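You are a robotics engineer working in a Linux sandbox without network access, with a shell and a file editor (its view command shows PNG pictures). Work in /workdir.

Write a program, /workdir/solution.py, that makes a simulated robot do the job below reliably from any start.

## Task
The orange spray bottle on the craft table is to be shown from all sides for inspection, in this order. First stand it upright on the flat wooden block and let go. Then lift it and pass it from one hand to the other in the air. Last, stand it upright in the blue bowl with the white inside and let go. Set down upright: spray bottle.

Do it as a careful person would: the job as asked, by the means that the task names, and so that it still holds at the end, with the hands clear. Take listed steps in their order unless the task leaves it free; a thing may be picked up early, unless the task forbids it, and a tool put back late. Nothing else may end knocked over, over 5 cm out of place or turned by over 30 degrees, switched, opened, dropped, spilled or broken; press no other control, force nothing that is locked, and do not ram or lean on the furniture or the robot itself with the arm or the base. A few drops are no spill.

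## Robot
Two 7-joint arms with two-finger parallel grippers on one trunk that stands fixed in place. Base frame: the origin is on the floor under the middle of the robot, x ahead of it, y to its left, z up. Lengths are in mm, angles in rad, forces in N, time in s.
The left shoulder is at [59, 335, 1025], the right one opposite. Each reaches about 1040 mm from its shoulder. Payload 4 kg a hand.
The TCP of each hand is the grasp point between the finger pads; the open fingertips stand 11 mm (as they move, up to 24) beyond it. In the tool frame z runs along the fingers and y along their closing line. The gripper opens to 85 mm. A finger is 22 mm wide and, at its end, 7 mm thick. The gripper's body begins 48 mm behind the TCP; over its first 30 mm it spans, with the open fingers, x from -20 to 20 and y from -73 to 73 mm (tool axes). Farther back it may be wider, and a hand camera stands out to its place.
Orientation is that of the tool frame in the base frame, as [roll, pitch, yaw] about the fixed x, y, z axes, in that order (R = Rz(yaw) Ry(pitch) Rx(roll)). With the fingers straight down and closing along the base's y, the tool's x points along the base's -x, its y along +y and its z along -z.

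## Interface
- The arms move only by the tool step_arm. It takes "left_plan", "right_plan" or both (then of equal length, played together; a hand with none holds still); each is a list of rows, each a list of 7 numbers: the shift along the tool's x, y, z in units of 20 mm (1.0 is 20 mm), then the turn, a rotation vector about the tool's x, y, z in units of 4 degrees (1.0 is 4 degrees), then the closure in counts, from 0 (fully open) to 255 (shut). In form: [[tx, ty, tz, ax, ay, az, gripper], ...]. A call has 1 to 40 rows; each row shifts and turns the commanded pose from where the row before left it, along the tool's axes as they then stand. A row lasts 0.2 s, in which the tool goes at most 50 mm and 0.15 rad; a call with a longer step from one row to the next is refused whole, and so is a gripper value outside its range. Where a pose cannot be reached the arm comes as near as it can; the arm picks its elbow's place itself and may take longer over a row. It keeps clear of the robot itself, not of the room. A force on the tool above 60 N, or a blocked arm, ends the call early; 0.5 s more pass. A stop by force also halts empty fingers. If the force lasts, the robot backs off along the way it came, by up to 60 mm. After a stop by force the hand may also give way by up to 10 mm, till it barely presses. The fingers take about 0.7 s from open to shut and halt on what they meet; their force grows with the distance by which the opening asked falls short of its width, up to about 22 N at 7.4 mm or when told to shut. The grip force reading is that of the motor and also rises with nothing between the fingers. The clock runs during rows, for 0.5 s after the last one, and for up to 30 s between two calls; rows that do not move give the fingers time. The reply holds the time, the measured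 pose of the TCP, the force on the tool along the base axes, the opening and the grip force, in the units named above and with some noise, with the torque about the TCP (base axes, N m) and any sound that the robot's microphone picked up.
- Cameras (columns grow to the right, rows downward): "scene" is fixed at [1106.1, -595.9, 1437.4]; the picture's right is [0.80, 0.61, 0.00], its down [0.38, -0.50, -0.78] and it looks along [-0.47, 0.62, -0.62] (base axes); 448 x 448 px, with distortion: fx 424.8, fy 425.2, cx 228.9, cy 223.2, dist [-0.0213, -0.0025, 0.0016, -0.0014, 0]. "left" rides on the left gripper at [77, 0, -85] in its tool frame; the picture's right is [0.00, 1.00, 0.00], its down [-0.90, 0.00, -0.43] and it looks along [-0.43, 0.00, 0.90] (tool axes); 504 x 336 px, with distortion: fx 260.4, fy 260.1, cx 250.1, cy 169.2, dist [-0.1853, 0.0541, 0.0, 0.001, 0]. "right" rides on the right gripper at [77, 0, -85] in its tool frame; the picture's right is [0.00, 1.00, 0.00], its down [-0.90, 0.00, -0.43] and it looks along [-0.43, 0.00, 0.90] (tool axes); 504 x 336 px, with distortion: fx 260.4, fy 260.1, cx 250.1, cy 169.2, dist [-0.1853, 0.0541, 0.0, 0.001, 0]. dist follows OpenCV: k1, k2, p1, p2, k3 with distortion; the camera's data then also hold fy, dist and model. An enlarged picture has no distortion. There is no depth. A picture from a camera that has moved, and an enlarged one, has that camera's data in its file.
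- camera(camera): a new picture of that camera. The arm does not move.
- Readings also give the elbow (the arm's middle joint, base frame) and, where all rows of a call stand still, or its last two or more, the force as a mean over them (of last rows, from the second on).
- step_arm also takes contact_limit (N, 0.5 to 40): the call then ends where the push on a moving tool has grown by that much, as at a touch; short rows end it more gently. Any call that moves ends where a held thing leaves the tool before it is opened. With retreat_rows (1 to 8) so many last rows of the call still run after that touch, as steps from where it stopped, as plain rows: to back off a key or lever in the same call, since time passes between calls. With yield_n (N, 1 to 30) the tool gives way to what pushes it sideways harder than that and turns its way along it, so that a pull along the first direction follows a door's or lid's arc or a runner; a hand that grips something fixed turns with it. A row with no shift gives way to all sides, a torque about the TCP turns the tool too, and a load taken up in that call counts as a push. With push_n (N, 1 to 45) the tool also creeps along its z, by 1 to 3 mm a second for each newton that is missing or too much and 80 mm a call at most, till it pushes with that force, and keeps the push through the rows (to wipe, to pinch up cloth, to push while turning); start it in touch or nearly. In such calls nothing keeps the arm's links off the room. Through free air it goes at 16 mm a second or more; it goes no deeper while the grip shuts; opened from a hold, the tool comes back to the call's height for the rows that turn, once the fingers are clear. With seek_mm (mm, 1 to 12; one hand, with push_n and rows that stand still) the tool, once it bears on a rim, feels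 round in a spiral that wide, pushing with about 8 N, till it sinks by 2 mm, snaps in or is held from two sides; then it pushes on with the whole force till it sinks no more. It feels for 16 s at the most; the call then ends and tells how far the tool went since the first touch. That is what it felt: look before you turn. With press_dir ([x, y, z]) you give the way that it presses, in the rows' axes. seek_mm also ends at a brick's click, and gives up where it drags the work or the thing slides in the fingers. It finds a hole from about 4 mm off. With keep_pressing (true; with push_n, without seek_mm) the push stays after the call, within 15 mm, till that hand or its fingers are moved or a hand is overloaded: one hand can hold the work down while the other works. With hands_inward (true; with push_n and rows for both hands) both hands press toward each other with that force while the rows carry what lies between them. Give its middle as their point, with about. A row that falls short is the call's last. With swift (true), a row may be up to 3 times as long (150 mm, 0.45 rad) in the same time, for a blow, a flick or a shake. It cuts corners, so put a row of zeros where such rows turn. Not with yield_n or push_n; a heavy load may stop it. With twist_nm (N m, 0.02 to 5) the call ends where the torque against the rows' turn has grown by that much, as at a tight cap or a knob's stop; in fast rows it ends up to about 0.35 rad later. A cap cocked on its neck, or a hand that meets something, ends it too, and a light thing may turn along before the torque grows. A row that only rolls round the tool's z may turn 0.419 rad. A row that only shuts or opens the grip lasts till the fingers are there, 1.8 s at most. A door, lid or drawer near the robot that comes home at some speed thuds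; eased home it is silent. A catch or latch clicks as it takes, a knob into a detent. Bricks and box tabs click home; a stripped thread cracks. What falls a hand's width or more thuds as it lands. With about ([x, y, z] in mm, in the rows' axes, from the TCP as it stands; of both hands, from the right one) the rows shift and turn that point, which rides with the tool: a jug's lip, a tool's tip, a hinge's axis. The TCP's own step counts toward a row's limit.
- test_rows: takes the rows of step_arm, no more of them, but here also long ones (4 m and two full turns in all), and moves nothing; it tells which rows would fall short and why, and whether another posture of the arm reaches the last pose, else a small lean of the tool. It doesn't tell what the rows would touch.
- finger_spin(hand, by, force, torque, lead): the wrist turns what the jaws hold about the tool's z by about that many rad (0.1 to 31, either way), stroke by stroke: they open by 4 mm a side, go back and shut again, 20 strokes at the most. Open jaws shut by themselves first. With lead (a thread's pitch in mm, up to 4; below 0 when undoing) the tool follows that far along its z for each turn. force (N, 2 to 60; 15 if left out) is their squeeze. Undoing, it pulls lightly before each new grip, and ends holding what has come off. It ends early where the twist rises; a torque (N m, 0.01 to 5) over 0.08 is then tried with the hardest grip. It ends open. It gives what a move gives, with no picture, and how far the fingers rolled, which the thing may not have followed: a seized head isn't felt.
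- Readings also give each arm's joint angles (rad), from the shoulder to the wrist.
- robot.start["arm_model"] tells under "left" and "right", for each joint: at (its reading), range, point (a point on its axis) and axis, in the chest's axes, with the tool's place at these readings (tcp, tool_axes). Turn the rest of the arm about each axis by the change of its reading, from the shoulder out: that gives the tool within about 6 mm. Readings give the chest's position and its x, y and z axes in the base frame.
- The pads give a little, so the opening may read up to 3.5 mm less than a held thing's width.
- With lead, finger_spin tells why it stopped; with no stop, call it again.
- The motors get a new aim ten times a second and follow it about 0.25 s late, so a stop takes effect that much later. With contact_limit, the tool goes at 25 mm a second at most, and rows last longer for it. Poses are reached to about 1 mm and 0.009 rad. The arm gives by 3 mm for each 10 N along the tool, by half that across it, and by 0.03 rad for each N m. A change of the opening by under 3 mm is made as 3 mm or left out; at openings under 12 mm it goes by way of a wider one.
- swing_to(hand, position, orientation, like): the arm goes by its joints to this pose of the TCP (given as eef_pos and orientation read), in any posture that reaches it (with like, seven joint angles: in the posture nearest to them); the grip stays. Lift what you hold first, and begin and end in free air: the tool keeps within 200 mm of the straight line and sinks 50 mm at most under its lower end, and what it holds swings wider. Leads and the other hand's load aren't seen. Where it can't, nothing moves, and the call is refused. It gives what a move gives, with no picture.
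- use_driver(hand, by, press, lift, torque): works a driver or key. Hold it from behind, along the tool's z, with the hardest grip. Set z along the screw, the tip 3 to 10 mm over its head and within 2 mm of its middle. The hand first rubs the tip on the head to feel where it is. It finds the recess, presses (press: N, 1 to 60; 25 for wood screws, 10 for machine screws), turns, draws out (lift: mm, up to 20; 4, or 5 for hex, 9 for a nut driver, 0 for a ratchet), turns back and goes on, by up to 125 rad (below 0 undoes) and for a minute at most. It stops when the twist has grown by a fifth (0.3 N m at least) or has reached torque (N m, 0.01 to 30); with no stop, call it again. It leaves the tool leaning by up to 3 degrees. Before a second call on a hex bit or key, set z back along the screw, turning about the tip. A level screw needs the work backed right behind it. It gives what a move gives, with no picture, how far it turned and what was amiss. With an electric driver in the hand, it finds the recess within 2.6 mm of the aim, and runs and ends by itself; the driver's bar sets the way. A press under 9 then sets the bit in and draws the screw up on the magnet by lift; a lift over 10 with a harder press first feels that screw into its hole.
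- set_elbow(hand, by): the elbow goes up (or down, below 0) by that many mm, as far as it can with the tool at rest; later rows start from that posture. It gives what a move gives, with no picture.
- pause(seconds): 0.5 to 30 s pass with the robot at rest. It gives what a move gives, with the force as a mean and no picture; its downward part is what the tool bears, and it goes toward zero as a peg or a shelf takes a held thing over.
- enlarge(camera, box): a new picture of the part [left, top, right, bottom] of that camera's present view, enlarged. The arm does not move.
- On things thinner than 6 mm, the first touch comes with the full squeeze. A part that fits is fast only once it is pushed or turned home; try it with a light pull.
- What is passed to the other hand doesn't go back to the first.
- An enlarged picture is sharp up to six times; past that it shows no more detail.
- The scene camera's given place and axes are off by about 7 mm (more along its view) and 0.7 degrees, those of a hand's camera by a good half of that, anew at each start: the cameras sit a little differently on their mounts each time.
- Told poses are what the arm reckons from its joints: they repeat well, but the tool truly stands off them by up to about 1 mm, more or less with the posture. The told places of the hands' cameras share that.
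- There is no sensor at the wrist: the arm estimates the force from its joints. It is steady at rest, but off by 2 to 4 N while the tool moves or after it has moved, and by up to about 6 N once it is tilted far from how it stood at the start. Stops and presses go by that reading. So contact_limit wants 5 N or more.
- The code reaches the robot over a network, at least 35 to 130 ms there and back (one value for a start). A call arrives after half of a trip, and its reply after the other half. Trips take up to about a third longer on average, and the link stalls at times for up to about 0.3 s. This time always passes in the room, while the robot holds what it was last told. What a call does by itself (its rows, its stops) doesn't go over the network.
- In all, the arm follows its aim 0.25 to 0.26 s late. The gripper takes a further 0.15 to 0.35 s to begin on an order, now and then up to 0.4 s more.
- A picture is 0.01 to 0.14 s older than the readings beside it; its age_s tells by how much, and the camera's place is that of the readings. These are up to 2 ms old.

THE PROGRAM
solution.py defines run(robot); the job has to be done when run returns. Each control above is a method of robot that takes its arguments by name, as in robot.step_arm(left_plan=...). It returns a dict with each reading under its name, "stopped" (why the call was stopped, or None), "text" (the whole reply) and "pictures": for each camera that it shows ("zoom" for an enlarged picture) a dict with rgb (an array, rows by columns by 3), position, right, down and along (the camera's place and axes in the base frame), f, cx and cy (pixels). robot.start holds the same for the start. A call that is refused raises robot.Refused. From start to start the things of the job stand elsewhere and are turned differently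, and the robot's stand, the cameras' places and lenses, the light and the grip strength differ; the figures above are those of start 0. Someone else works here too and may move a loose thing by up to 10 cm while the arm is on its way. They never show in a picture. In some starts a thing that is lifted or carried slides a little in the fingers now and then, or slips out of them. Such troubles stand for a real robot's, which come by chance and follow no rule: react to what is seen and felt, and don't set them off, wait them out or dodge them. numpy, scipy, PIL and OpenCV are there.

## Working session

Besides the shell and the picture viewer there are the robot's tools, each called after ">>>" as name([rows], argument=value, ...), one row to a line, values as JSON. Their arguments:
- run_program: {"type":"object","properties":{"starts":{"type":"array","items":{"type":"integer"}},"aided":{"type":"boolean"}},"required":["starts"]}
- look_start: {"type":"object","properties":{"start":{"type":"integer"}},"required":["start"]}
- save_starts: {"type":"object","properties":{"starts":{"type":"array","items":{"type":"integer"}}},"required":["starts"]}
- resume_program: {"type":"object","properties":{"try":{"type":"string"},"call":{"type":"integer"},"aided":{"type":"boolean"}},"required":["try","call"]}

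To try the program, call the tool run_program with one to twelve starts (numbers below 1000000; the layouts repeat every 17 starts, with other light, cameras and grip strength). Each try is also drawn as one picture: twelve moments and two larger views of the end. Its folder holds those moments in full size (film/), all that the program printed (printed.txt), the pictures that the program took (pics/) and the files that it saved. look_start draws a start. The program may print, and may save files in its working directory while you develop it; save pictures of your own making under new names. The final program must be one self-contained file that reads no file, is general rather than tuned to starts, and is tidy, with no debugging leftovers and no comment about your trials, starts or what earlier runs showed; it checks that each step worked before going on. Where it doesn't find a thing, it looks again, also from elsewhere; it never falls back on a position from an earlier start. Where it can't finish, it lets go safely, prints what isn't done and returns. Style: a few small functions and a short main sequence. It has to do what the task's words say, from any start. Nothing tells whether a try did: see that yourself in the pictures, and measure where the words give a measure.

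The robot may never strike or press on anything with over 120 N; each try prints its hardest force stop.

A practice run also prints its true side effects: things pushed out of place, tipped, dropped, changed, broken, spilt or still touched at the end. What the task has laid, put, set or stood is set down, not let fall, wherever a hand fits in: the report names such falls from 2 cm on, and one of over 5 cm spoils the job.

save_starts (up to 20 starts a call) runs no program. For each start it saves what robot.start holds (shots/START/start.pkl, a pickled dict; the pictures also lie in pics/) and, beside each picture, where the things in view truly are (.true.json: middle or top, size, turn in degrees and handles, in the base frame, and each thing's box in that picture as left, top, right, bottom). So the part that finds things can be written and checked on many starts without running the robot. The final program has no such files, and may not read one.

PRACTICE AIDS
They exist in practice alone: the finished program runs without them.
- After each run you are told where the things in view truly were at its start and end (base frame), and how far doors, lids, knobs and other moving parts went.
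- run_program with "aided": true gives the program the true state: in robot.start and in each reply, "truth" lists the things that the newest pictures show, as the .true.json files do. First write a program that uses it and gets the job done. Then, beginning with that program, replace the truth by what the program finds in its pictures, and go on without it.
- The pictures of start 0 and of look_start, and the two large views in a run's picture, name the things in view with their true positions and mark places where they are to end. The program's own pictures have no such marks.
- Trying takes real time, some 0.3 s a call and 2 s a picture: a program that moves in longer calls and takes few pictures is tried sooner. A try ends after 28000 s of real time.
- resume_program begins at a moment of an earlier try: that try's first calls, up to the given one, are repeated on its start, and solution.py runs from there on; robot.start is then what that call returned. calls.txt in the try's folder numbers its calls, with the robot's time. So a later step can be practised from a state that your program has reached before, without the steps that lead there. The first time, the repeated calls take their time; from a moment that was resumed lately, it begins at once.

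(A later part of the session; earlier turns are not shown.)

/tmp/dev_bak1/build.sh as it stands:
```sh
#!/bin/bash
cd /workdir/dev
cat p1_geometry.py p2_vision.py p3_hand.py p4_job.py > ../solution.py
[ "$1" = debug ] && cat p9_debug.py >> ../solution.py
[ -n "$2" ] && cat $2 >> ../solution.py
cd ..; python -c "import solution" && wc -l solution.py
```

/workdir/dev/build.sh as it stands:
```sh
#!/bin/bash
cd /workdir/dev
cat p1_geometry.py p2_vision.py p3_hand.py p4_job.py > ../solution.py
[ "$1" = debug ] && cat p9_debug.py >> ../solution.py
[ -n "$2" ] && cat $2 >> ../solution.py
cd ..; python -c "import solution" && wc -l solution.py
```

```bash
cd /workdir; sed -n 420,820p solution.py
```

```text
            if stopped:
                break
        self.check_hold()
        if not options and norm((self.pose - goal)[:3, 3]) > 10:
            raise Setback(f"the {self.name} arm fell short ({stopped})")

    def travel(self, goal):
        """Take the empty hand up, over everything and down to goal."""
        if apart(self.pose, goal) > 3:
            self.move(at_height(self.pose, TRAVEL_HEIGHT), 30)
            self.move(at_height(goal, TRAVEL_HEIGHT), 25, WRIST)
        self.move(goal, 30)

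    def lookout(self, number=0):
        x, y, yaw, dip = LOOKOUTS[number]
        return pointing((x, y * self.side, TRAVEL_HEIGHT), yaw * self.side, dip)

    def park(self, number=0):
        self.travel(self.lookout(number))
        if number == 0 and norm(np.subtract(self.readings[self.name + "_joint angles"], POSTURE)) > 0.4:
            self.raise_elbow()

    def raise_elbow(self):
        """Swing to the first lookout with the elbow up, if there is a way."""
        goal = self.lookout()
        with suppress(Setback):
            self.order("swing_to", hand=self.name, position=goal[:3, 3].tolist(), like=POSTURE,
                       orientation=Rotation.from_matrix(goal[:3, :3]).as_euler("xyz").tolist())

    def open_to(self, opening):
        self.asked_opening = opening
        self.step(np.zeros((2, 6)))

    def close(self, grasp):
        self.grasp = grasp
        self.open_to(grasp.width + 12)
        self.open_to(grasp.width - 11)
        self.check_hold()

    def lower(self, stance):
        """Lower the held bottle until it bears on what is under it at stance."""
        tool = stance @ self.grasp.tool
        for _ in range(4):
            before = self.pose[2, 3]
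            self.move(raised(tool, -6), 2, contact_limit=6)
            if self.pose[2, 3] < tool[2, 3] + 5 or self.pose[2, 3] > before - 3:
                break

    def loosen(self):
        """Open a little and sink, so that the bottle's collar does not ride on a finger."""
        self.open_to(self.grasp.width + 7)
        self.move(raised(self.pose, -6), 3)

    def release(self, sink=0):
        """Open, sink if the trigger could catch on the hand, and back away."""
        if self.holds:
            self.loosen()
        self.open_to(self.grasp.opening)
        self.move(raised(self.pose, -sink), 5)
        self.move(backed(self.pose, STAND_OFF), 10)
        self.grasp = None

    def view(self, spot=None):
        """A new picture, enlarged round spot if that is far away."""
        if spot is not None:
            spot = placed(self.first_pose @ inv(self.pose), spot)
            centre, half = self.first_view.project(spot), 150 * self.first_view.scale(spot)
            corners = np.clip([centre - half, centre + half], 0, self.first_view.maps["dark"].shape[::-1])
            if half < 150 and np.ptp(corners, axis=0).min() > half:
                reply = self.order("enlarge", camera=self.name, box=corners.astype(int).ravel().tolist())
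                return View(reply["pictures"]["zoom"], self.mount)
        return View(self.order("camera", camera=self.name)["pictures"][self.name], self.mount)

    def calibrate(self):
        """Learn how the camera sits on its mount from where it sees the open fingertips."""
        self.raise_elbow()
        for number in range(len(LOOKOUTS)):
            self.park(number)
            view = self.view()
            seen, share = fit([view], FINGERTIPS, self.pose, (20, 20, 20, 0, 0, 0), (12, 9, 6, 4, 3, 2, 1.5, 1))
            if share > FINGERTIPS.enough:
                self.mount = self.mount + view.axes @ (self.pose - seen)[:3, 3]
                return

    def too_heavy(self, tool, elbow_out=False):
        """Whether the bottle is too much for the shoulder here; an elbow turned out can relieve it."""
        wrist, load = (placed(tool, [(0, 0, -WRIST), (0, 0, -0.6 * WRIST)]) - self.shoulder)[:, :2]
        if not elbow_out:
            return norm(load) > LONGEST_LEVER
        swing = np.arccos((UPPER_ARM ** 2 - FOREARM ** 2 + wrist @ wrist) / (2 * UPPER_ARM * norm(wrist)))
        swing += self.side * np.radians(heading(wrist) - heading(load))
        return norm(load) * np.cos(swing) > LONGEST_LEVER

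    def strain(self, tool):
        """How awkward a pose is (infinite if out of reach); best is a wrist bent a little inward."""
        wrist = placed(tool, (0, 0, -WRIST)) - self.shoulder
        bend = (heading(tool[:3, 2]) - heading(wrist) + 180) % 360 - 180
        if not 300 < norm(wrist[:2]) <= norm(wrist) < 722 or abs(bend) > 100:
            return np.inf
        return ((bend + 20 * self.side) / 70) ** 2 + max(0, norm(wrist) - 680) / 40

    def effort(self, tool):
        """How awkward it is to take or to leave the bottle at this pose."""
        strain = self.strain(tool)
        if np.isinf(strain + self.strain(backed(tool, STAND_OFF))) or self.too_heavy(tool, True):
            return np.inf
        return strain + self.too_heavy(tool)


# ---------------------------------------------------------------- the job

SEATS = {"block": TABLE + BLOCK_HEIGHT, "bowl": TABLE + BOWL_SEAT}
STEPS = "standing the bottle on the block", "passing it to the other hand", "standing it in the bowl"


def easiest(options, what):
    """The choice from (cost, choice) pairs that costs least."""
    cost, choice = min(options, key=lambda option: option[0])
    if np.isinf(cost):
        raise Setback(f"{what} is out of reach")
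    return choice


class Job:
    """The two hands, where the things were last seen, and how many of the steps are done."""

    def __init__(self, robot):
        readings = dict(robot.start)
        self.hands = self.giver, self.taker = [Hand(robot, name, readings) for name in ("right", "left")]
        self.at, self.done = {}, 0

    def other(self, hand):
        return self.taker if hand is self.giver else self.giver

    # ---- looking

    def find(self, hands, *shapes):
        """Search the table with these empty hands, from one lookout after another."""
        missing = list(shapes)
        for number in range(len(LOOKOUTS)):
            for hand in hands:
                hand.park(number)
            views = [hand.view() for hand in hands]
            missing = [shape for shape in missing if not self.spot(views, shape)]
            if not missing:
                return
        raise Setback(f"the {missing[0].name} is not to be seen")

    def spot(self, views, shape):
        found = search(views, shape, self.at.get(shape.name))
        if found is None:
            return False
        self.at[shape.name] = found
        if shape is BOTTLE:
            for view in views:
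                view.hide_behind(found)
        return True

    def seat_under(self, bottle):
        """What the bottle is over: the block, the bowl or the table."""
        if np.all(np.abs(inv(self.at["block"]) @ bottle)[:2, 3] < (55, 40)):
            return "block"
        return "bowl" if apart(bottle, self.at["bowl"]) < BOWL_RADIUS else "table"

    def measure_bottle(self):
        """Look closely at the bottle where it is thought to be."""
        views = [hand.view(placed(self.at["bottle"], MIDDLE)) for hand in self.hands]
        bottle = best_fit(views, BOTTLE, turned(BOTTLE, self.at["bottle"]), ANYHOW)
        if bottle is None:
            raise Setback("the bottle is not where it was")
        if tilt(bottle) < 7:
            bottle = at_height(bottle, SEATS.get(self.seat_under(bottle), TABLE))
            bottle, _ = fit(views, BOTTLE, bottle, STANDING)
        self.at["bottle"] = bottle
        return bottle

    def survey(self):
        self.find(self.hands, BOTTLE, BLOCK, BOWL)
        self.measure_bottle()

    def stands_on(self, seat):
        bottle = self.at["bottle"]
        return apart(bottle, self.at[seat.name]) < 25 and tilt(bottle) < 8

    # ---- choosing

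    def effort(self, hand, tool):
        """The hand's effort at this pose; infinite if it is so low that the bowl is in its way."""
        low = tool[2, 3] < TABLE + BOWL_HEIGHT + 65
        if low and passes(tool, backed(tool, 260), self.at["bowl"]) < BOWL_RADIUS + 85:
            return np.inf
        return hand.effort(tool)

    def body_grasps(self, bottle):
        return [(self.effort(self.giver, bottle @ grasp.tool), grasp) for grasp in (by_body(0), by_body(180))]

    def stances(self, seat):
        """Ways to stand the bottle on a seat, each with the effort of taking it from there."""
        for yaw in range(0, 360, 10):
            stance = at_height(self.at[seat.name], SEATS[seat.name]) @ upright(0, yaw)
            if seat is BOWL:
                yield 0, stance
            else:
                worst = max(min(cost for cost, _ in self.body_grasps(stance @ upright(0, off))) for off in (-5, 5))
                yield worst + abs(np.sin(np.radians(yaw))), stance

    def viewpoints(self, hand, seat):
        """Poses from which hand sees the seat from the side, clear of the other arm."""
        busy = self.other(hand).pose
        for yaw, distance in product(range(-90, 91, 10), (260, 340, 420, 500)):
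            tool = backed(pointing(placed(self.at[seat.name], (0, 0, 205)), yaw, 8), distance)
            gap = min(passes(busy, backed(busy, 400), backed(tool, back)) for back in (0, 150, WRIST))
            aside = hand.side * (tool - busy)[:3, 3] @ np.cross((0, 0, 1), busy[:3, 2])
            cost = hand.strain(tool) / 2 + distance / 150 + 2 * (tool[:3, 2] @ busy[:3, 2]) ** 2
            yield cost if gap > 210 and aside > 0 else np.inf, tool

    # ---- handling

    def take(self, hand, grasp):
        """Come down before the bottle, looking at it again on the way, and close the fingers on it."""
        tool = self.at["bottle"] @ grasp.tool
        hand.travel(at_height(backed(tool, STAND_OFF), TRAVEL_HEIGHT))
        hand.open_to(grasp.opening)
        for stand_off, leeway in (STAND_OFF, 40), (75, 20):
            planned, tool = tool, self.measure_bottle() @ grasp.tool
            if max(apart(tool, planned), norm(turn_between(tool, planned))) > leeway:
                raise Setback("the bottle is not where it was")
            hand.move(backed(tool, stand_off))
        hand.move(tool, 10)
        hand.close(grasp)

    def take_for(self, seat, hands):
        """Take the bottle by the neck, in a way that suits the seat it is to go to."""
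        stances, options = list(self.stances(seat)), []
        widest = 30 if seat is BOWL else 90
        for hand, yaw in product(hands, [*range(-widest, widest + 1, 10), 180]):
            grasp = by_neck(yaw)
            cost = hand.effort(self.at["bottle"] @ grasp.tool) + 20 * hands.index(hand) + (grasp.opening < 85)
            cost += min(after + hand.effort(stance @ grasp.tool) for after, stance in stances)
            options.append((cost, (hand, grasp)))
        hand, grasp = easiest(options, "the bottle")
        self.take(hand, grasp)
        return hand

    def carry(self, hand, stance):
        """Carry the bottle to just above stance, no higher than the way there needs."""
        bottle, tool = hand.bottle, stance @ hand.grasp.tool
        gap = min(passes(backed(hand.pose, back), backed(tool, back), self.at["bowl"]) for back in (0, 120, 240))
        height = TABLE + (BOWL_HEIGHT + 40 if gap < BOWL_RADIUS + 70 else BLOCK_HEIGHT + 28)
        if hand.too_heavy(hand.pose) or hand.too_heavy(tool):
            drop = hand.readings[hand.name + "_elbow"][2] - 1000
            hand.order("set_elbow", hand=hand.name, by=-float(np.clip(drop, 20, 160)))
        hand.move(at_height(bottle, height) @ hand.grasp.tool, 10)
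        hand.move(at_height(stance, height) @ hand.grasp.tool)

    def bring_over(self, hand, seat):
        """Hold the bottle over a seat, with the other hand watching from the side."""
        helper = self.other(hand)
        for _ in range(3):
            stance = easiest([(after + hand.effort(stance @ hand.grasp.tool), stance)
                              for after, stance in self.stances(seat)], "the " + seat.name)
            helper.park()
            self.carry(hand, stance)
            helper.travel(easiest([*self.viewpoints(helper, seat), (99, helper.lookout())], "a view"))
            if self.line_up(hand, seat, stance):
                return stance
            self.find([helper], seat)
        raise Setback(f"the {seat.name} is not where it was")

    def line_up(self, hand, seat, stance):
        """Measure the held bottle and the seat in one picture; tells if the seat is still there."""
        view = self.other(hand).view(placed(stance, MIDDLE))
        hand.bottle = best_fit([view], BOTTLE, slid(hand.bottle), HELD_BY_NECK, trusted=True, axes=hand.pose[:3, :3])
        view.hide_behind(hand.bottle)
        seen = best_fit([view], seat, [self.at[seat.name]], ON_TABLE)
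        if seen is None or apart(seen, stance) > 20:
            return False
        self.at[seat.name], stance[:2, 3] = seen, seen[:2, 3]
        return True

    def try_stand(self, hand, stance):
        """Ease the grip little by little; tells to which side the bottle rolls, or 0 if it stands."""
        hand.loosen()
        for opening in 40, 46, 53, 62:
            hand.open_to(opening)
        views = [each.view(placed(stance, MIDDLE)) for each in self.hands]
        bottle = best_fit(views, BOTTLE, [rocked(stance, (lean, 0, 0), 25) for lean in (0, -6, 6)], ROCKING, trusted=True)
        hand.bottle = hand.bottle @ upright(0, turn_between(stance, bottle)[2])
        aside = placed(inv(stance) @ bottle, MIDDLE)[1]
        return np.sign(aside) if abs(aside) > 6.5 else 0

    def lift_again(self, hand, stance):
        """Close the eased fingers on the neck, which rights the bottle, and lift it a little."""
        hand.move(at_height(hand.pose, stance[2, 3] + NECK), 3)
        hand.bottle = at_height(hand.bottle, stance[2, 3])
        hand.close(hand.grasp)
        hand.move(raised(hand.pose, 18), 8)

    def set_down(self, hand, seat):
        """Stand the held bottle on a seat. Off the bowl's middle it rolls aside and is set anew."""
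        stance, shift = self.bring_over(hand, seat), 0
        for pitch, turn in product((0, 4), (0, 3, -6, 9, -12)):
            if not hand.squeezes:
                self.lift_again(hand, stance)
            hand.move(raised(stance @ upright(0, turn), 18) @ hand.grasp.tool, 10)
            if not self.line_up(hand, seat, stance):
                raise Setback(f"the {seat.name} is not where it was")
            self.at["bottle"] = goal = rocked(stance @ upright((0, shift, 0), turn), (0, pitch, 0), 70)
            hand.move(raised(goal, 12) @ hand.grasp.tool, 5)
            hand.lower(goal)
            rolled = self.try_stand(hand, goal) if seat is BOWL else 0
            if not rolled:
                break
            shift = np.clip(shift + 2 * rolled, -5, 5)
        hand.release(10 if seat is BOWL else 0)

    def pass_over(self):
        """Lift the bottle by its body; the other hand takes its neck from the opposite side."""
        grasp = easiest(self.body_grasps(self.at["bottle"]), "the bottle's body")
        self.take(self.giver, grasp)
        yaw = round(heading(grasp.tool[:3, 2]))
        self.at["bottle"] = upright((745, -40, TABLE + 120), 88 - yaw)
        width = self.giver.opening
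        self.carry(self.giver, self.at["bottle"])
        if self.giver.opening < width - 0.6:
            raise Setback("the bottle slid down in the giving hand")
        self.giver.move(self.at["bottle"] @ grasp.tool, 10)
        self.take_over(by_neck(180 - abs(yaw)))
        self.giver.release()

    def take_over(self, grasp):
        """See from two sides how the bottle sits in the giving hand, and close on its neck."""
        bottle, views = self.at["bottle"], []
        for swung, stand_off in (40, 200), (0, STAND_OFF):
            self.taker.move(backed(bottle @ upright(0, swung) @ grasp.tool, stand_off), 25, WRIST)
            views.append(self.taker.view())
        bottle = best_fit(views, BOTTLE, slid(bottle), HELD_BY_BODY)
        if bottle is None or not self.giver.holds:
            raise Setback("the bottle slipped in the giving hand")
        self.giver.bottle = bottle
        self.taker.open_to(grasp.opening)
        self.taker.move(backed(bottle @ grasp.tool, 75))
        self.taker.move(bottle @ grasp.tool, 10)
        self.taker.close(grasp)

    def free_places(self, hand):
        """Stances on the bare table for the held bottle, the nearer the better."""
        bottle = hand.bottle
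        for x, y, turn in product(range(730, 921, 20), range(-340, 521, 20), (0, -40, 40)):
            stance = upright((x, y, TABLE), heading(bottle[:3, 0]) + turn)
            if min(apart(stance, self.at[name]) for name in SEATS) > 130:
                yield self.effort(hand, stance @ hand.grasp.tool) + apart(stance, bottle) / 50, stance

    def let_go(self):
        """Free both hands; a bottle that only one of them holds is first stood on the table."""
        for hand in self.taker, self.giver:
            if hand.holds and not self.other(hand).holds:
                with suppress(Setback):
                    self.carry(hand, easiest(self.free_places(hand), "a free place"))
                self.at["bottle"] = at_height(hand.bottle, TABLE)
                hand.lower(self.at["bottle"])
            if hand.grasp:
                slid_through = hand.grasp.width == BODY_WIDTH and not self.taker.holds
                hand.release(max(hand.pose[2, 3] - TABLE - 100, 0) if slid_through else 0)

    def advance(self):
        """Look with empty hands how things stand, and do what comes next."""
        self.let_go()
        self.survey()
        if self.done == 2 and self.stands_on(BOWL):
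            self.done = 3
        elif self.done == 2:
            self.set_down(self.take_for(BOWL, [self.taker]), BOWL)
        elif self.stands_on(BLOCK):
            self.done = 1
            self.pass_over()
            self.done = 2
            self.set_down(self.taker, BOWL)
        else:
            self.set_down(self.take_for(BLOCK, self.hands), BLOCK)


def attempt(step):
    try:
        step()
    except Setback as setback:
        print(setback)


def run(robot):
    job = Job(robot)
    for hand in job.hands:
        attempt(hand.calibrate)
    for _ in range(10):
        attempt(job.advance)
        if job.done == len(STEPS):
            return
    attempt(job.let_go)
    print("Not done:", ", ".join(STEPS[job.done:]))
```

```bash
cd /workdir; for s in 144 145; do echo == $s; grep -n -m1 'SETBACK' runs/023_start$s/printed.txt; n=$(grep -n -m1 'SETBACK' runs/023_start$s/printed.txt | cut -d: -f1); sed -n "$((n-7)),$((n+10))p" runs/023_start$s/printed.txt | sed -E 's/el \[[^]]*\] q \[[^]]*\]//' | cut -c1-170; done; cat dev/x_fail.py
```

```text
== 144
70:   !!SETBACK the left hand has no proper hold of the bottle
60 pass_over/take_over/take_over/move/step l 119.8 [ 748.   38. 1026.] op 85.3 F [1. 2. 0.]  B [745.0, -31.0, 994.0] -90.0 0  
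61 pass_over/take_over/take_over/move/step l 122.0 [ 746.  -36. 1026.] op 85.3 F [ 2.  1. -1.]  B [745.0, -31.0, 994.0] -90.0 0  
   !!FAKE latedrop
62 pass_over/take_over/take_over/close/open_to/step r 123.6 [745. -46. 934.] op 54.5 F [-2.  1. -2.]  B [841.0, 47.0, 783.0] 173.0 95  
63 pass_over/take_over/take_over/close/open_to/step r 125.0 [744. -45. 934.] op 40.3 F [-2.  0. -2.]  B [843.0, 47.0, 782.0] 173.0 95  
64 pass_over/take_over/take_over/close/close/open_to/step l 126.6 [ 746.  -36. 1026.] op 40.3 F [1. 1. 1.]  B [843.0, 47.0, 782.0] 173.0 95  
65 pass_over/take_over/take_over/close/close/open_to/step l 128.0 [ 746.  -36. 1026.] op 17.1 F [0. 1. 1.]  B [843.0, 47.0, 782.0] 173.0 95  
   !!SETBACK the left hand has no proper hold of the bottle
the left hand has no proper hold of the bottle
66 let_go/release/open_to/step l 129.8 [ 746.  -36. 1026.] op 85.3 F [0. 1. 1.]  B [843.0, 47.0, 782.0] 173.0 95  
67 let_go/release/move/step l 132.7 [ 750.   64. 1028.] op 85.3 F [ 0. -0.  0.]  B [843.0, 47.0, 782.0] 173.0 95  
68 let_go/release/open_to/step r 134.5 [744. -45. 934.] op 85.3 F [-2.  1. -2.]  B [843.0, 47.0, 782.0] 173.0 95  
69 let_go/release/move/step r 138.1 [745. -45. 860.] op 85.3 F [-2.  2. -3.]  B [843.0, 47.0, 782.0] 173.0 95  
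70 let_go/release/move/step r 140.9 [ 741. -142.  882.] op 85.3 F [-1.  1. -1.]  B [843.0, 47.0, 782.0] 173.0 95  
71 survey/find/park/travel/move/step r 142.9 [ 741. -143. 1089.] op 85.3 F [-1.  2. -4.]  B [843.0, 47.0, 782.0] 173.0 95  
72 survey/find/park/travel/move/step r 147.3 [ 560. -501. 1089.] op 85.3 F [ 0.  2. -2.]  B [843.0, 47.0, 782.0] 173.0 95  
73 survey/find/park/raise_elbow r 149.7 [ 560. -500. 1090.] op 85.3 F [-0.  2. -3.]  B [843.0, 47.0, 782.0] 173.0 95  
74 survey/find/park/travel/move/step l 151.1 [ 750.   64. 1091.] op 85.3 F [1. 0. 1.]  B [843.0, 47.0, 782.0] 173.0 95  
== 145
67:   !!SETBACK the bottle slipped in the giving hand
56 pass_over/move/step r 111.0 [744. -46. 933.] op 50.3 F [ 1.  0. -6.]  B [740.0, -58.0, 953.0] 88.0 9  
   !!FAKE drop
57 pass_over/take_over/open_to/step r 112.6 [745. -46. 934.] op 54.1 F [2. 0. 1.]  B [719.0, -55.0, 873.0] 76.0 24  
58 pass_over/take_over/open_to/step r 114.1 [744. -46. 934.] op 42.3 F [0. 0. 1.]  B [718.0, -54.0, 874.0] 81.0 21  
59 pass_over/take_over/take_over/move/step l 117.7 [ 617.  123. 1029.] op 85.2 F [ 2. -2. -1.]  B [718.0, -54.0, 874.0] 81.0 21  
61 pass_over/take_over/take_over/move/step l 122.1 [ 749.   69. 1029.] op 85.2 F [ 2. -1. -2.]  B [718.0, -54.0, 874.0] 81.0 21  
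   # take_over NONE bottle [751.5 -38.8 862.4] yaw -92 tilt 0.3 share 0.10 err [ 32.5   5.5 100.6] yaw 6.9 truetilt 21
   !!SETBACK the bottle slipped in the giving hand
the bottle slipped in the giving hand
63 let_go/release/open_to/step r 124.1 [745. -46. 934.] op 85.2 F [2. 1. 1.]  B [723.0, -54.0, 873.0] 81.0 24  
64 let_go/release/move/step r 127.7 [745. -46. 858.] op 84.8 F [2. 1. 2.]  B [324.0, -181.0, 23.0] -156.0 95  ['heard: thud, thud']
65 let_go/release/move/step r 130.6 [ 740. -145.  879.] op 85.2 F [-1.  1.  1.]  B [326.0, -180.0, 22.0] -156.0 95  
66 survey/find/park/travel/move/step r 132.8 [ 741. -145. 1091.] op 85.2 F [ 2. -0. -0.]  B [326.0, -180.0, 22.0] -156.0 95  
67 survey/find/park/travel/move/step r 137.2 [ 559. -500. 1088.] op 84.8 F [ 1. -1.  1.]  B [326.0, -180.0, 22.0] -156.0 95  
68 survey/find/park/travel/move/step l 138.5 [ 749.   69. 1089.] op 85.2 F [ 2. -1.  0.]  B [326.0, -180.0, 22.0] -156.0 95  
69 survey/find/park/travel/move/step l 144.3 [ 561.  501. 1089.] op 85.2 F [ 2. -2.  2.]  B [326.0, -180.0, 22.0] -156.0 95  
   # search NONE bottle [748.8 -43.6 880. ] yaw -91 tilt 0.0 share 0.02 err [422.6 126.9 970.3] yaw -115.2 truetilt 95
   # search NONE bottle [1029.5  169.4  760. ] yaw -102 tilt 0.0 share 0.26 err [701.5 340.1 850.3] yaw -126.2 truetilt 95

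# forced troubles, one kind a start
_did=set()
def _once(k):
    if k in _did: return False
    _did.add(k); print('   !!FAKE',k); return True
def _kind(job):
    W=_TR['cereal bowl']['centre']; L={k:np.array(v) for k,v in {2: [771.0, 325.0], 7: [697.0, 312.0], 12: [774.0, 380.0], 5: [878.0, 373.0], 4: [925.0, 509.0], 10: [706.0, 411.0], 9: [869.0, 473.0], 11: [749.0, 84.0], 3: [829.0, 120.0], 13: [869.0, 248.0], 8: [841.0, 268.0], 6: [784.0, 352.0], 1: [803.0, 299.0], 0: [851.0, 284.0], 16: [822.0, 295.0], 14: [755.0, 72.0], 15: [853.0, 228.0]}.items()}; k=min(L,key=lambda k:norm(L[k]-W[:2])); return KINDS[k]
_to,_ts,_lo,_cl=Job.take_over,Job.try_stand,Hand.lower,Hand.close
def take_over(self,g):
    if _kind(self)=='drop' and _once('drop'): self.giver.open_to(54); self.giver.open_to(39.5)
    return _to(self,g)
def close(self,g):
    job=_ST['job']; k=_kind(job)
    if self is job.taker and job.giver.holds:
        if k=='high' and _once(k): self.move(raised(self.pose,20),5)
        if k=='miss' and _once(k): self.move(backed(self.pose,70),10)
        if k=='latedrop' and _once(k): job.giver.open_to(54); job.giver.open_to(39.5)
    return _cl(self,g)
def lower(self,st):
    if _kind(0)=='lean' and _ST['job'].done==2 and _once('lean'): st=st@rigid((0,4,0))@rigid(turn=(1.5,0,0))
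    return _lo(self,st)
def try_stand(self,hand,st):
    r=_ts(self,hand,st)
    return 0 if _kind(0)=='lean' and _once('blind') else r
Job.take_over,Job.try_stand,Hand.lower,Hand.close=take_over,try_stand,lower,close
KINDS={k:'drop' for k in range(17)}; KINDS.update({5:'',15:'',0:'lean',3:'lean',8:'latedrop',16:'latedrop'})
```

>>> run_program(starts=[200,201,202,203,204,205,206,207,208,209,210,211])

```text
start 200: the program ran to its end; ended at 170 s after 97 calls; force stops 0; side effects: none; picture: runs/024_start200/film.png
truly, at the start (base frame, mm): small spray bottle middle [758.0, -181.0, 872.0], turned -111.0 degrees; wooden base middle [722.0, -318.0, 767.0], turned -88.0 degrees; cereal bowl middle [869.0, 248.0, 794.0], turned -7.0 degrees; small spray bottle trigger middle [769.0, -153.0, 940.0], turned to -0.0 degrees (shut 0.0, open 20.0)
truly, at the end (base frame, mm): small spray bottle middle [860.0, 252.0, 883.0], turned -20.0 degrees; wooden base middle [722.0, -318.0, 767.0], turned -88.0 degrees; cereal bowl middle [869.0, 248.0, 794.0], turned -7.0 degrees; small spray bottle trigger middle [831.0, 263.0, 950.0], turned to -0.0 degrees (shut 0.0, open 20.0)
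truly, parts that move: small spray bottle trigger turns from 0 (shut) to 20 (open) degrees: -0 at the start, -0 to -0 on the way, -0 at the end; stapler top turns from -9 (shut) to -140 (open) degrees: -8.8 at the start, -8.8 to -8.8 on the way, -8.8 at the end; staple magazine turns from -7 (shut) to 2 (open) degrees: -6.6 at the start, -6.6 to -6.6 on the way, -6.6 at the end

start 201: the program ran to its end; ended at 204 s after 114 calls; force stops 0; side effects: none; picture: runs/024_start201/film.png
truly, at the start (base frame, mm): small spray bottle middle [888.0, -94.0, 872.0], turned -31.0 degrees; wooden base middle [723.0, -267.0, 767.0], turned 97.0 degrees; cereal bowl middle [755.0, 72.0, 794.0], turned 38.0 degrees
truly, at the end (base frame, mm): small spray bottle middle [746.0, 74.0, 883.0], turned -24.0 degrees; wooden base middle [723.0, -267.0, 767.0], turned 97.0 degrees; cereal bowl middle [755.0, 72.0, 794.0], turned 38.0 degrees
truly, parts that move: small spray bottle trigger turns from 0 (shut) to 20 (open) degrees: -0 at the start, -0 to -0 on the way, -0 at the end; stapler top turns from -9 (shut) to -140 (open) degrees: -8.8 at the start, -8.8 to -8.8 on the way, -8.8 at the end; staple magazine turns from -7 (shut) to 2 (open) degrees: -6.6 at the start, -6.6 to -6.6 on the way, -6.6 at the end

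start 202: the program ran to its end; ended at 208 s after 116 calls; force stops 0; side effects: none; picture: runs/024_start202/film.png
truly, at the start (base frame, mm): small spray bottle middle [778.0, 55.0, 872.0], turned -16.0 degrees; wooden base middle [826.0, -262.0, 767.0], turned 88.0 degrees; cereal bowl middle [853.0, 228.0, 794.0], turned -54.0 degrees; small spray bottle trigger middle [748.0, 63.0, 940.0], turned to -0.0 degrees (shut 0.0, open 20.0)
truly, at the end (base frame, mm): small spray bottle middle [862.0, 227.0, 883.0], turned 170.0 degrees; wooden base middle [826.0, -262.0, 767.0], turned 88.0 degrees; cereal bowl middle [853.0, 228.0, 794.0], turned -54.0 degrees
truly, parts that move: small spray bottle trigger turns from 0 (shut) to 20 (open) degrees: -0 at the start, -0 to -0 on the way, -0 at the end; stapler top turns from -9 (shut) to -140 (open) degrees: -8.8 at the start, -8.8 to -8.8 on the way, -8.8 at the end; staple magazine turns from -7 (shut) to 2 (open) degrees: -6.6 at the start, -6.6 to -6.6 on the way, -6.6 at the end

start 203: the program ran to its end; ended at 540 s after 302 calls; force stops 0; side effects: none; picture: runs/024_start203/film.png
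truly, at the start (base frame, mm): small spray bottle middle [855.0, -1.0, 872.0], turned 132.0 degrees; wooden base middle [885.0, -215.0, 767.0], turned -156.0 degrees; cereal bowl middle [822.0, 295.0, 794.0], turned 116.0 degrees
truly, at the end (base frame, mm): small spray bottle middle [754.0, -33.0, 872.0], turned -131.0 degrees; wooden base middle [885.0, -215.0, 767.0], turned -156.0 degrees; cereal bowl middle [822.0, 295.0, 794.0], turned 116.0 degrees; small spray bottle trigger middle [775.0, -10.0, 940.0], turned to -0.0 degrees (shut 0.0, open 20.0); paper beak middle [985.0, -265.0, 761.0], its own corners [[974.0, -251.0, 761.0], [981.0, -282.0, 761.0], [996.0, -279.0, 761.0], [989.0, -248.0, 761.0]], 100% lying open; paper tail middle [990.0, -350.0, 761.0], its own corners [[982.0, -321.0, 761.0], [977.0, -369.0, 762.0], [984.0, -372.0, 762.0], [1018.0, -338.0, 761.0]], 100% lying open; stapler top middle [1094.0, -240.0, 795.0], turned to -8.8 degrees (shut -9.0, open -140.0)
truly, parts that move: small spray bottle trigger turns from 0 (shut) to 20 (open) degrees: -0 at the start, -0 to -0 on the way, -0 at the end; stapler top turns from -9 (shut) to -140 (open) degrees: -8.8 at the start, -8.8 to -8.8 on the way, -8.8 at the end; staple magazine turns from -7 (shut) to 2 (open) degrees: -6.6 at the start, -6.6 to -6.6 on the way, -6.6 at the end; pupil of eye two turns from 0 (shut) to 360 (open) degrees: 0 at the start, 0 to 0 on the way, 0 at the end
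the bottle slid down in the giving hand
the bottle slid down in the giving hand
the bottle slid down in the giving hand
the bottle slid down in the giving hand
the bottle slid down in the giving hand
Not done: passing it to the other hand, standing it in the bowl

start 204: the program ran to its end; ended at 188 s after 101 calls; force stops 0; side effects: none; picture: runs/024_start204/film.png
truly, at the start (base frame, mm): small spray bottle middle [844.0, -73.0, 872.0], turned 149.0 degrees; wooden base middle [818.0, -239.0, 767.0], turned -123.0 degrees; cereal bowl middle [851.0, 284.0, 794.0], turned 163.0 degrees
truly, at the end (base frame, mm): small spray bottle middle [843.0, 290.0, 883.0], turned -13.0 degrees; wooden base middle [818.0, -239.0, 767.0], turned -123.0 degrees; cereal bowl middle [851.0, 284.0, 794.0], turned 164.0 degrees; small spray bottle trigger middle [813.0, 301.0, 950.0], turned to -0.0 degrees (shut 0.0, open 20.0)
truly, parts that move: small spray bottle trigger turns from 0 (shut) to 20 (open) degrees: -0 at the start, -0 to -0 on the way, -0 at the end; stapler top turns from -9 (shut) to -140 (open) degrees: -8.8 at the start, -8.8 to -8.8 on the way, -8.8 at the end; staple magazine turns from -7 (shut) to 2 (open) degrees: -6.6 at the start, -6.6 to -6.6 on the way, -6.6 at the end

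start 205: the program ran to its end; ended at 204 s after 115 calls; force stops 0; side effects: none; picture: runs/024_start205/film.png
truly, at the start (base frame, mm): small spray bottle middle [769.0, 133.0, 872.0], turned 69.0 degrees; wooden base middle [907.0, -108.0, 767.0], turned 131.0 degrees; cereal bowl middle [803.0, 299.0, 794.0], turned 91.0 degrees; small spray bottle trigger middle [758.0, 104.0, 940.0], turned to -0.0 degrees (shut 0.0, open 20.0)
truly, at the end (base frame, mm): small spray bottle middle [812.0, 296.0, 883.0], turned 172.0 degrees; wooden base middle [907.0, -108.0, 767.0], turned 131.0 degrees; cereal bowl middle [803.0, 299.0, 794.0], turned 91.0 degrees; small spray bottle trigger middle [843.0, 290.0, 951.0], turned to -0.0 degrees (shut 0.0, open 20.0)
truly, parts that move: small spray bottle trigger turns from 0 (shut) to 20 (open) degrees: -0 at the start, -0 to -0 on the way, -0 at the end; stapler top turns from -9 (shut) to -140 (open) degrees: -8.8 at the start, -8.8 to -8.8 on the way, -8.8 at the end; staple magazine turns from -7 (shut) to 2 (open) degrees: -6.6 at the start, -6.6 to -6.6 on the way, -6.6 at the end

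start 206: the program ran to its end; ended at 243 s after 134 calls; force stops 0; side effects: none; picture: runs/024_start206/film.png
truly, at the start (base frame, mm): small spray bottle middle [749.0, 2.0, 872.0], turned -39.0 degrees; wooden base middle [913.0, 35.0, 767.0], turned -33.0 degrees; cereal bowl middle [771.0, 325.0, 794.0], turned -142.0 degrees; small spray bottle trigger middle [726.0, 22.0, 940.0], turned to -0.0 degrees (shut 0.0, open 20.0)
truly, at the end (base frame, mm): small spray bottle middle [778.0, 320.0, 883.0], turned 165.0 degrees; wooden base middle [913.0, 35.0, 767.0], turned -33.0 degrees; cereal bowl middle [771.0, 325.0, 794.0], turned -142.0 degrees; small spray bottle trigger middle [807.0, 309.0, 951.0], turned to -0.0 degrees (shut 0.0, open 20.0)
truly, parts that move: small spray bottle trigger turns from 0 (shut) to 20 (open) degrees: -0 at the start, -0 to -0 on the way, -0 at the end; stapler top turns from -9 (shut) to -140 (open) degrees: -8.8 at the start, -8.8 to -8.8 on the way, -8.8 at the end; staple magazine turns from -7 (shut) to 2 (open) degrees: -6.6 at the start, -6.6 to -6.6 on the way, -6.6 at the end

start 207: the program ran to its end; ended at 198 s after 115 calls; force stops 0; side effects: none; picture: runs/024_start207/film.png
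truly, at the start (base frame, mm): small spray bottle middle [756.0, -135.0, 872.0], turned -154.0 degrees; wooden base middle [756.0, -275.0, 767.0], turned 43.0 degrees; cereal bowl middle [829.0, 120.0, 794.0], turned -10.0 degrees
truly, at the end (base frame, mm): small spray bottle middle [820.0, 122.0, 883.0], turned -28.0 degrees; wooden base middle [756.0, -275.0, 767.0], turned 43.0 degrees; cereal bowl middle [829.0, 120.0, 794.0], turned -10.0 degrees
truly, parts that move: small spray bottle trigger turns from 0 (shut) to 20 (open) degrees: -0 at the start, -0 to -0 on the way, -0 at the end; stapler top turns from -9 (shut) to -140 (open) degrees: -8.8 at the start, -8.8 to -8.8 on the way, -8.8 at the end; staple magazine turns from -7 (shut) to 2 (open) degrees: -6.6 at the start, -6.6 to -6.6 on the way, -6.6 at the end; pupil of eye one turns from 0 (shut) to 360 (open) degrees: -0.2 at the start, -0.2 to -0.2 on the way, -0.2 at the end

start 208: the program ran to its end; ended at 203 s after 114 calls; force stops 0; side effects: none; picture: runs/024_start208/film.png
truly, at the start (base frame, mm): small spray bottle middle [805.0, 65.0, 872.0], turned 36.0 degrees; wooden base middle [919.0, -153.0, 767.0], turned 131.0 degrees; cereal bowl middle [925.0, 509.0, 794.0], turned 35.0 degrees; small spray bottle trigger middle [780.0, 47.0, 940.0], turned to -0.0 degrees (shut 0.0, open 20.0)
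truly, at the end (base frame, mm): small spray bottle middle [935.0, 511.0, 883.0], turned -179.0 degrees; wooden base middle [919.0, -153.0, 767.0], turned 131.0 degrees; cereal bowl middle [925.0, 509.0, 794.0], turned 35.0 degrees; small spray bottle trigger middle [967.0, 513.0, 950.0], turned to -0.0 degrees (shut 0.0, open 20.0)
truly, parts that move: small spray bottle trigger turns from 0 (shut) to 20 (open) degrees: -0 at the start, -0 to -0 on the way, -0 at the end; stapler top turns from -9 (shut) to -140 (open) degrees: -8.8 at the start, -8.8 to -8.8 on the way, -8.8 at the end; staple magazine turns from -7 (shut) to 2 (open) degrees: -6.6 at the start, -6.6 to -6.6 on the way, -6.6 at the end

start 209: the program ran to its end; ended at 289 s after 162 calls; force stops 0; side effects: none; picture: runs/024_start209/film.png
truly, at the start (base frame, mm): small spray bottle middle [899.0, 58.0, 872.0], turned 13.0 degrees; wooden base middle [801.0, -283.0, 767.0], turned -126.0 degrees; cereal bowl middle [878.0, 373.0, 794.0], turned 32.0 degrees
truly, at the end (base frame, mm): small spray bottle middle [882.0, 367.0, 883.0], turned 158.0 degrees; wooden base middle [801.0, -283.0, 767.0], turned -126.0 degrees; cereal bowl middle [878.0, 373.0, 794.0], turned 32.0 degrees; small spray bottle trigger middle [907.0, 353.0, 952.0], turned to -0.0 degrees (shut 0.0, open 20.0)
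truly, parts that move: small spray bottle trigger turns from 0 (shut) to 20 (open) degrees: -0 at the start, -0 to -0 on the way, -0 at the end; stapler top turns from -9 (shut) to -140 (open) degrees: -8.8 at the start, -8.8 to -8.8 on the way, -8.8 at the end; staple magazine turns from -7 (shut) to 2 (open) degrees: -6.6 at the start, -6.6 to -6.6 on the way, -6.6 at the end
the bottle slid down in the giving hand

start 210: the program ran to its end; ended at 175 s after 99 calls; force stops 0; side effects: none; picture: runs/024_start210/film.png
truly, at the start (base frame, mm): small spray bottle middle [715.0, 101.0, 872.0], turned -87.0 degrees; wooden base middle [793.0, -81.0, 767.0], turned -4.0 degrees; cereal bowl middle [784.0, 352.0, 794.0], turned 28.0 degrees; small spray bottle trigger middle [713.0, 132.0, 940.0], turned to -0.0 degrees (shut 0.0, open 20.0)
truly, at the end (base frame, mm): small spray bottle middle [775.0, 353.0, 883.0], turned -10.0 degrees; wooden base middle [793.0, -81.0, 767.0], turned -4.0 degrees; cereal bowl middle [784.0, 352.0, 794.0], turned 28.0 degrees; small spray bottle trigger middle [744.0, 358.0, 951.0], turned to -0.0 degrees (shut 0.0, open 20.0)
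truly, parts that move: small spray bottle trigger turns from 0 (shut) to 20 (open) degrees: -0 at the start, -0 to -0 on the way, -0 at the end; stapler top turns from -9 (shut) to -140 (open) degrees: -8.8 at the start, -8.8 to -8.8 on the way, -8.8 at the end; staple magazine turns from -7 (shut) to 2 (open) degrees: -6.6 at the start, -6.6 to -6.6 on the way, -6.6 at the end

start 211: the program ran to its end; ended at 177 s after 99 calls; force stops 0; side effects: none; picture: runs/024_start211/film.png
truly, at the start (base frame, mm): small spray bottle middle [794.0, 108.0, 872.0], turned 13.0 degrees; wooden base middle [736.0, -8.0, 767.0], turned -161.0 degrees; cereal bowl middle [697.0, 312.0, 794.0], turned 16.0 degrees; small spray bottle trigger middle [764.0, 101.0, 940.0], turned to -0.0 degrees (shut 0.0, open 20.0)
truly, at the end (base frame, mm): small spray bottle middle [701.0, 303.0, 883.0], turned 148.0 degrees; wooden base middle [736.0, -8.0, 767.0], turned -161.0 degrees; cereal bowl middle [697.0, 312.0, 794.0], turned 16.0 degrees; small spray bottle trigger middle [725.0, 284.0, 951.0], turned to -0.0 degrees (shut 0.0, open 20.0)
truly, parts that move: small spray bottle trigger turns from 0 (shut) to 20 (open) degrees: -0 at the start, -0 to -0 on the way, -0 at the end; stapler top turns from -9 (shut) to -140 (open) degrees: -8.8 at the start, -8.8 to -8.8 on the way, -8.8 at the end; staple magazine turns from -7 (shut) to 2 (open) degrees: -6.6 at the start, -6.6 to -6.6 on the way, -6.6 at the end
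```

```bash
cd /workdir; ls runs/024_start203 | head; head -c 1500 runs/024_start203/calls.txt; echo; sed -n 44,64p runs/024_start203/calls.txt | cut -c1-220; cat runs/024_start203/printed.txt | head; cat dev/p9_debug.py | head -80
```

```text
calls.txt
film
film.png
pics
printed.txt
solution.py
1 11.4 s swing_to
2 11.5 s camera
3 23.2 s swing_to
4 23.4 s camera
5 23.6 s camera
6 23.8 s camera
7 25.6 s enlarge
8 25.8 s enlarge
9 32.5 s step_arm
10 33.4 s step_arm
11 35.0 s step_arm
12 35.2 s enlarge
13 35.3 s enlarge
14 38.4 s step_arm
15 38.5 s camera
16 38.7 s enlarge
17 40.2 s step_arm
18 42.5 s step_arm
19 44.0 s step_arm
20 45.7 s step_arm
21 47.5 s step_arm
22 51.7 s step_arm
23 56.8 s step_arm
24 58.1 s step_arm
25 58.2 s enlarge
26 59.9 s step_arm
27 60.1 s enlarge
28 61.2 s step_arm
29 64.0 s step_arm
30 65.6 s step_arm
31 66.9 s step_arm
32 68.1 s step_arm
33 71.1 s step_arm
34 73.0 s step_arm
35 77.4 s step_arm
36 78.2 s step_arm
37 79.9 s swing_to
38 81.2 s step_arm
39 86.2 s step_arm
40 86.4 s camera
41 86.6 s camera
42 88.1 s enlarge
43 88.2 s enlarge
44 93.5 s step_arm
45 94.3 s step_arm
46 96.0 s step_arm
47 96.2 s enlarge
48 96.3 s enlarge
49 100.1 s step_arm
50 100.3 s camera
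51 100.5 s enlarge
52 102.0 s step_arm
53 104.3 s step_arm
54 106.7 s step_arm
55 108.3 s step_arm
56 109.6 s step_arm
57 114.0 s step_arm
58 115.0 s step_arm
59 117.8 s step_arm
60 119.5 s step_arm
61 120.9 s step_arm
62 122.2 s step_arm
63 123.6 s step_arm
64 126.3 s step_arm
65 128.7 s step_arm
66 132.3 s step_arm
67 132.5 s camera
68 132.7 s camera
69 134.2 s enlarge
70 134.3 s enlarge
71 138.8 s step_arm
72 139.9 s step_arm
73 140.0 s enlarge
74 140.2 s enlarge
75 143.3 s step_arm
76 143.4 s camera
77 143.6 s enlarge
78 145.2 s step_arm
79 147.4 s step_arm
80 149.1 s step_
44 93.5 s step_arm
45 94.3 s step_arm
46 96.0 s step_arm
47 96.2 s enlarge
48 96.3 s enlarge
49 100.1 s step_arm
50 100.3 s camera
51 100.5 s enlarge
52 102.0 s step_arm
53 104.3 s step_arm
54 106.7 s step_arm
55 108.3 s step_arm
56 109.6 s step_arm
57 114.0 s step_arm
58 115.0 s step_arm
59 117.8 s step_arm
60 119.5 s step_arm
61 120.9 s step_arm
62 122.2 s step_arm
63 123.6 s step_arm
64 126.3 s step_arm
the bottle slid down in the giving hand
the bottle slid down in the giving hand
the bottle slid down in the giving hand
the bottle slid down in the giving hand
the bottle slid down in the giving hand
Not done: passing it to the other hand, standing it in the bowl


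# ================= debug wrapper (development only)
import pickle as _pk, time as _time, sys as _sys
np.set_printoptions(suppress=True, precision=1, linewidth=200)
_TR, _SH, _ST = {}, [], {}
def _true(name):
    k={'bottle':'small spray bottle','block':'wooden base','bowl':'cereal bowl'}.get(name)
    if k not in _TR: return None
    b=_TR[k]
    if name=='bottle': return upright([*b['centre'][:2],b['centre'][2]-112.3],b['yaw']+180)@rigid((-9.5,0,0))
    return upright([*b['centre'][:2],760],b.get('yaw',0))
class _Spy:
    def __init__(s,robot): s._r=robot; s.start=robot.start; s.Refused=robot.Refused; s.n=0; s._note(robot.start); s.last=dict(robot.start)
    def _note(s,r):
        for t in r.get('truth',[]):
            o=_TR.get(t['name'])
            if o and t['name'] in ('wooden base','cereal bowl') and norm(np.subtract(o['centre'],t['centre']))>2: print('   !!MOVED',t['name'],o['centre'],t['centre'])
            if o and t['name']=='small spray bottle' and norm(np.subtract(o['centre'],t['centre']))>12 and not any(h.grasp for h in _ST['job'].hands): print('   !!MOVED bottle',o['centre'],t['centre'])
            _TR[t['name']]=t
    def __getattr__(s,name):
        def f(**k):
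            r=getattr(s._r,name)(**k); s.n+=1; s._note(r); s.last.update(r)
            st=[]; fr=_sys._getframe(2)
            while fr and fr.f_code.co_name not in ('run','advance'): st.append(fr.f_code.co_name); fr=fr.f_back
            st='/'.join(x for x in st[::-1] if x[0]!='<')
            if name in('camera','enlarge'):
                _SH.append(dict(n=s.n,tag=st,cam=k['camera'],pic=dict(list(r['pictures'].values())[0]),truth={a:b for a,b in _TR.items() if a in('small spray bottle','wooden base','cereal bowl')},tool={h.name:h.pose for h in _ST['job'].hands},mount={h.name:h.mount for h in _ST['job'].hands}[k['camera']]))
                return r
            h=k.get('hand') or ('left' if 'left_plan' in k else 'right'); b=_TR.get('small spray bottle')
            extra=[l for l in r['text'].split('\n') if l and not l.startswith(('t:','left','right','chest','stop'))]
            print(s.n,st,h[0],r['t'],np.round(r[h+'_eef_pos']),'op',r[h+'_opening'],'F',np.round(r[h+'_contact_force']),'el',np.round(r[h+'_elbow']),'q',np.round(r[h+'_joint angles'],1),*(['B',b['centre'],b['yaw'],b['tilt']] if b else []),'STOP '+r['stopped'] if r['stopped'] else '',extra or '')
            return r
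        return f
_fit, _best = fit, best_fit
def _rep(tag,shape,pose,shares):
    t=_true(shape.name); e=''
    if t is not None:
        mid=(9.5,0,112.3) if shape is BOTTLE else (0,0,0); per=360 if shape is BOTTLE else 180
        e='err %s yaw %.1f'%(placed(pose,mid)-placed(t,mid),(heading(pose[:3,0])-heading(t[:3,0])+per/2)%per-per/2)
    if shape is BOTTLE and t is not None: e+=' truetilt %s'%_TR['small spray bottle']['tilt']
    print('   #',tag,shape.name,pose[:3,3],'yaw %.0f tilt %.1f'%(heading(pose[:3,0]),tilt(pose)),'share %.2f'%shares,e)
def fit(views,shape,*a,**k):
    r=_fit(views,shape,*a,**k)
    if 'all' in _ST: _ST['all'].append(r)
    else: _rep(_sys._getframe(1).f_code.co_name,shape,*r)
    return r
def best_fit(views,shape,*a,**k):
    _ST['all']=[]; r=_best(views,shape,*a,**k); al=_ST.pop('all')
    _rep(_sys._getframe(1).f_code.co_name+('*' if r is not None else ' NONE'),shape,*max(al,key=lambda f:f[1].sum())); return r
_run, _init = run, Job.__init__
def _i(self,robot): _init(self,robot); _ST['job']=self
Job.__init__=_i
_sf=Job.try_stand
def try_stand(self,hand,stance):
    W=_TR.get('cereal bowl'); off=placed(inv(stance),[*W['centre'][:2],771])[1] if W else 0
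    r=_sf(self,hand,stance); b=_TR.get('small spray bottle')
    print('   !!FREE' if not r else '   !!LEANS%+d'%r,b['tilt'] if b else '','(%.1f)'%off); return r
Job.try_stand=try_stand
_S=Setback.__init__
def _si(self,*a): print('   !!SETBACK',*a); _S(self,*a)
Setback.__init__=_si
def run(robot):
    t=_time.time(); c=_time.process_time()
    try: _run(_Spy(robot))
    finally:
        _pk.dump(_SH,open('shots.pkl','wb')); print('END done',_ST['job'].done,'real %.0f cpu %.0f'%(_time.time()-t,_time.process_time()-c)); print(' '*3000)
```

View /workdir/runs/024_start203/film.png

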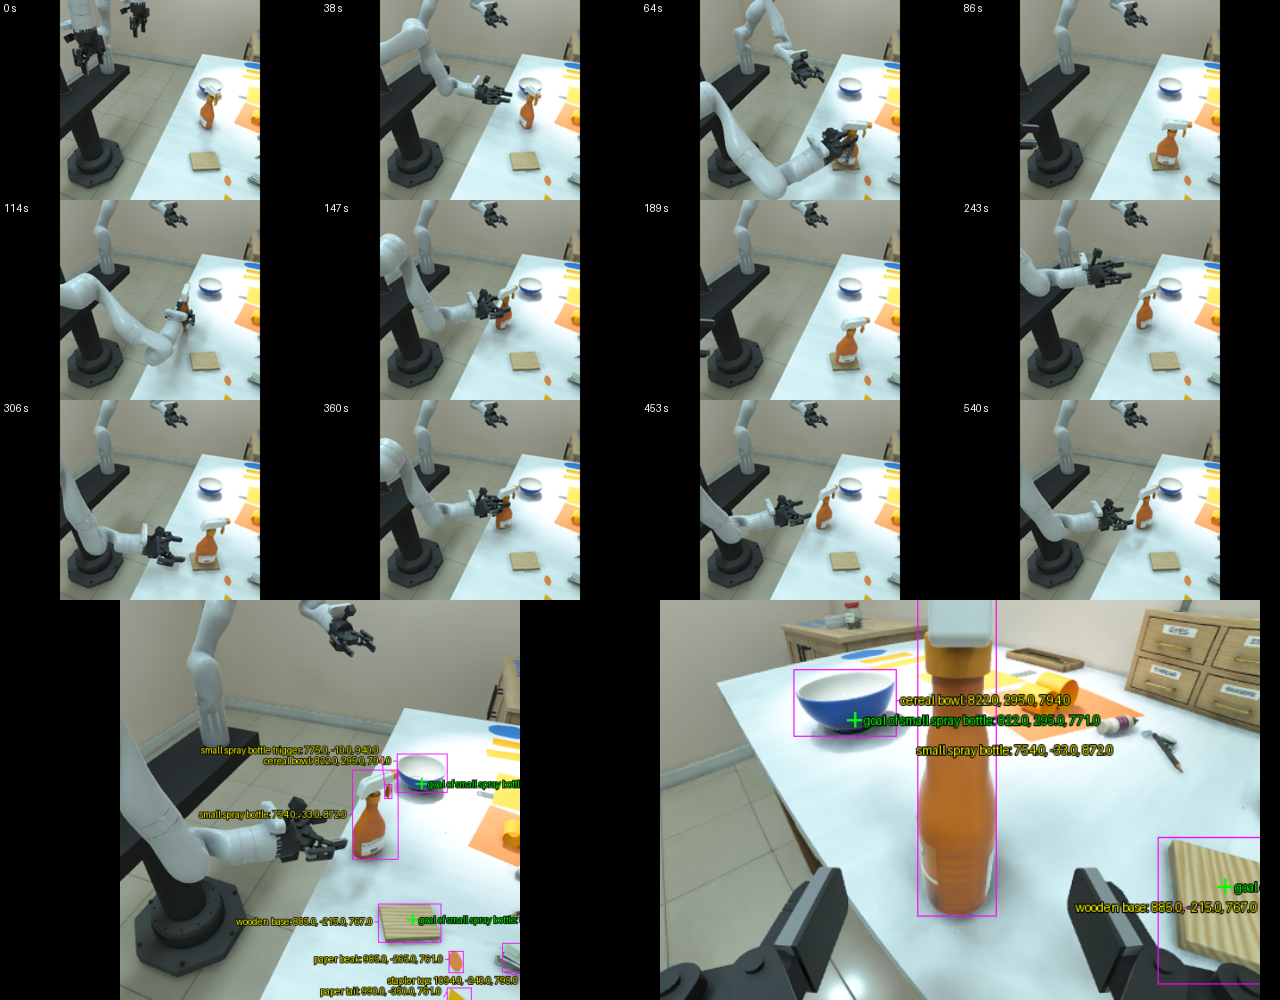

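```bash
cd /workdir; cp solution.py dev/clean_v1.py; dev/build.sh debug; wc -l solution.py
```

```text
885 solution.py
885 solution.py
```

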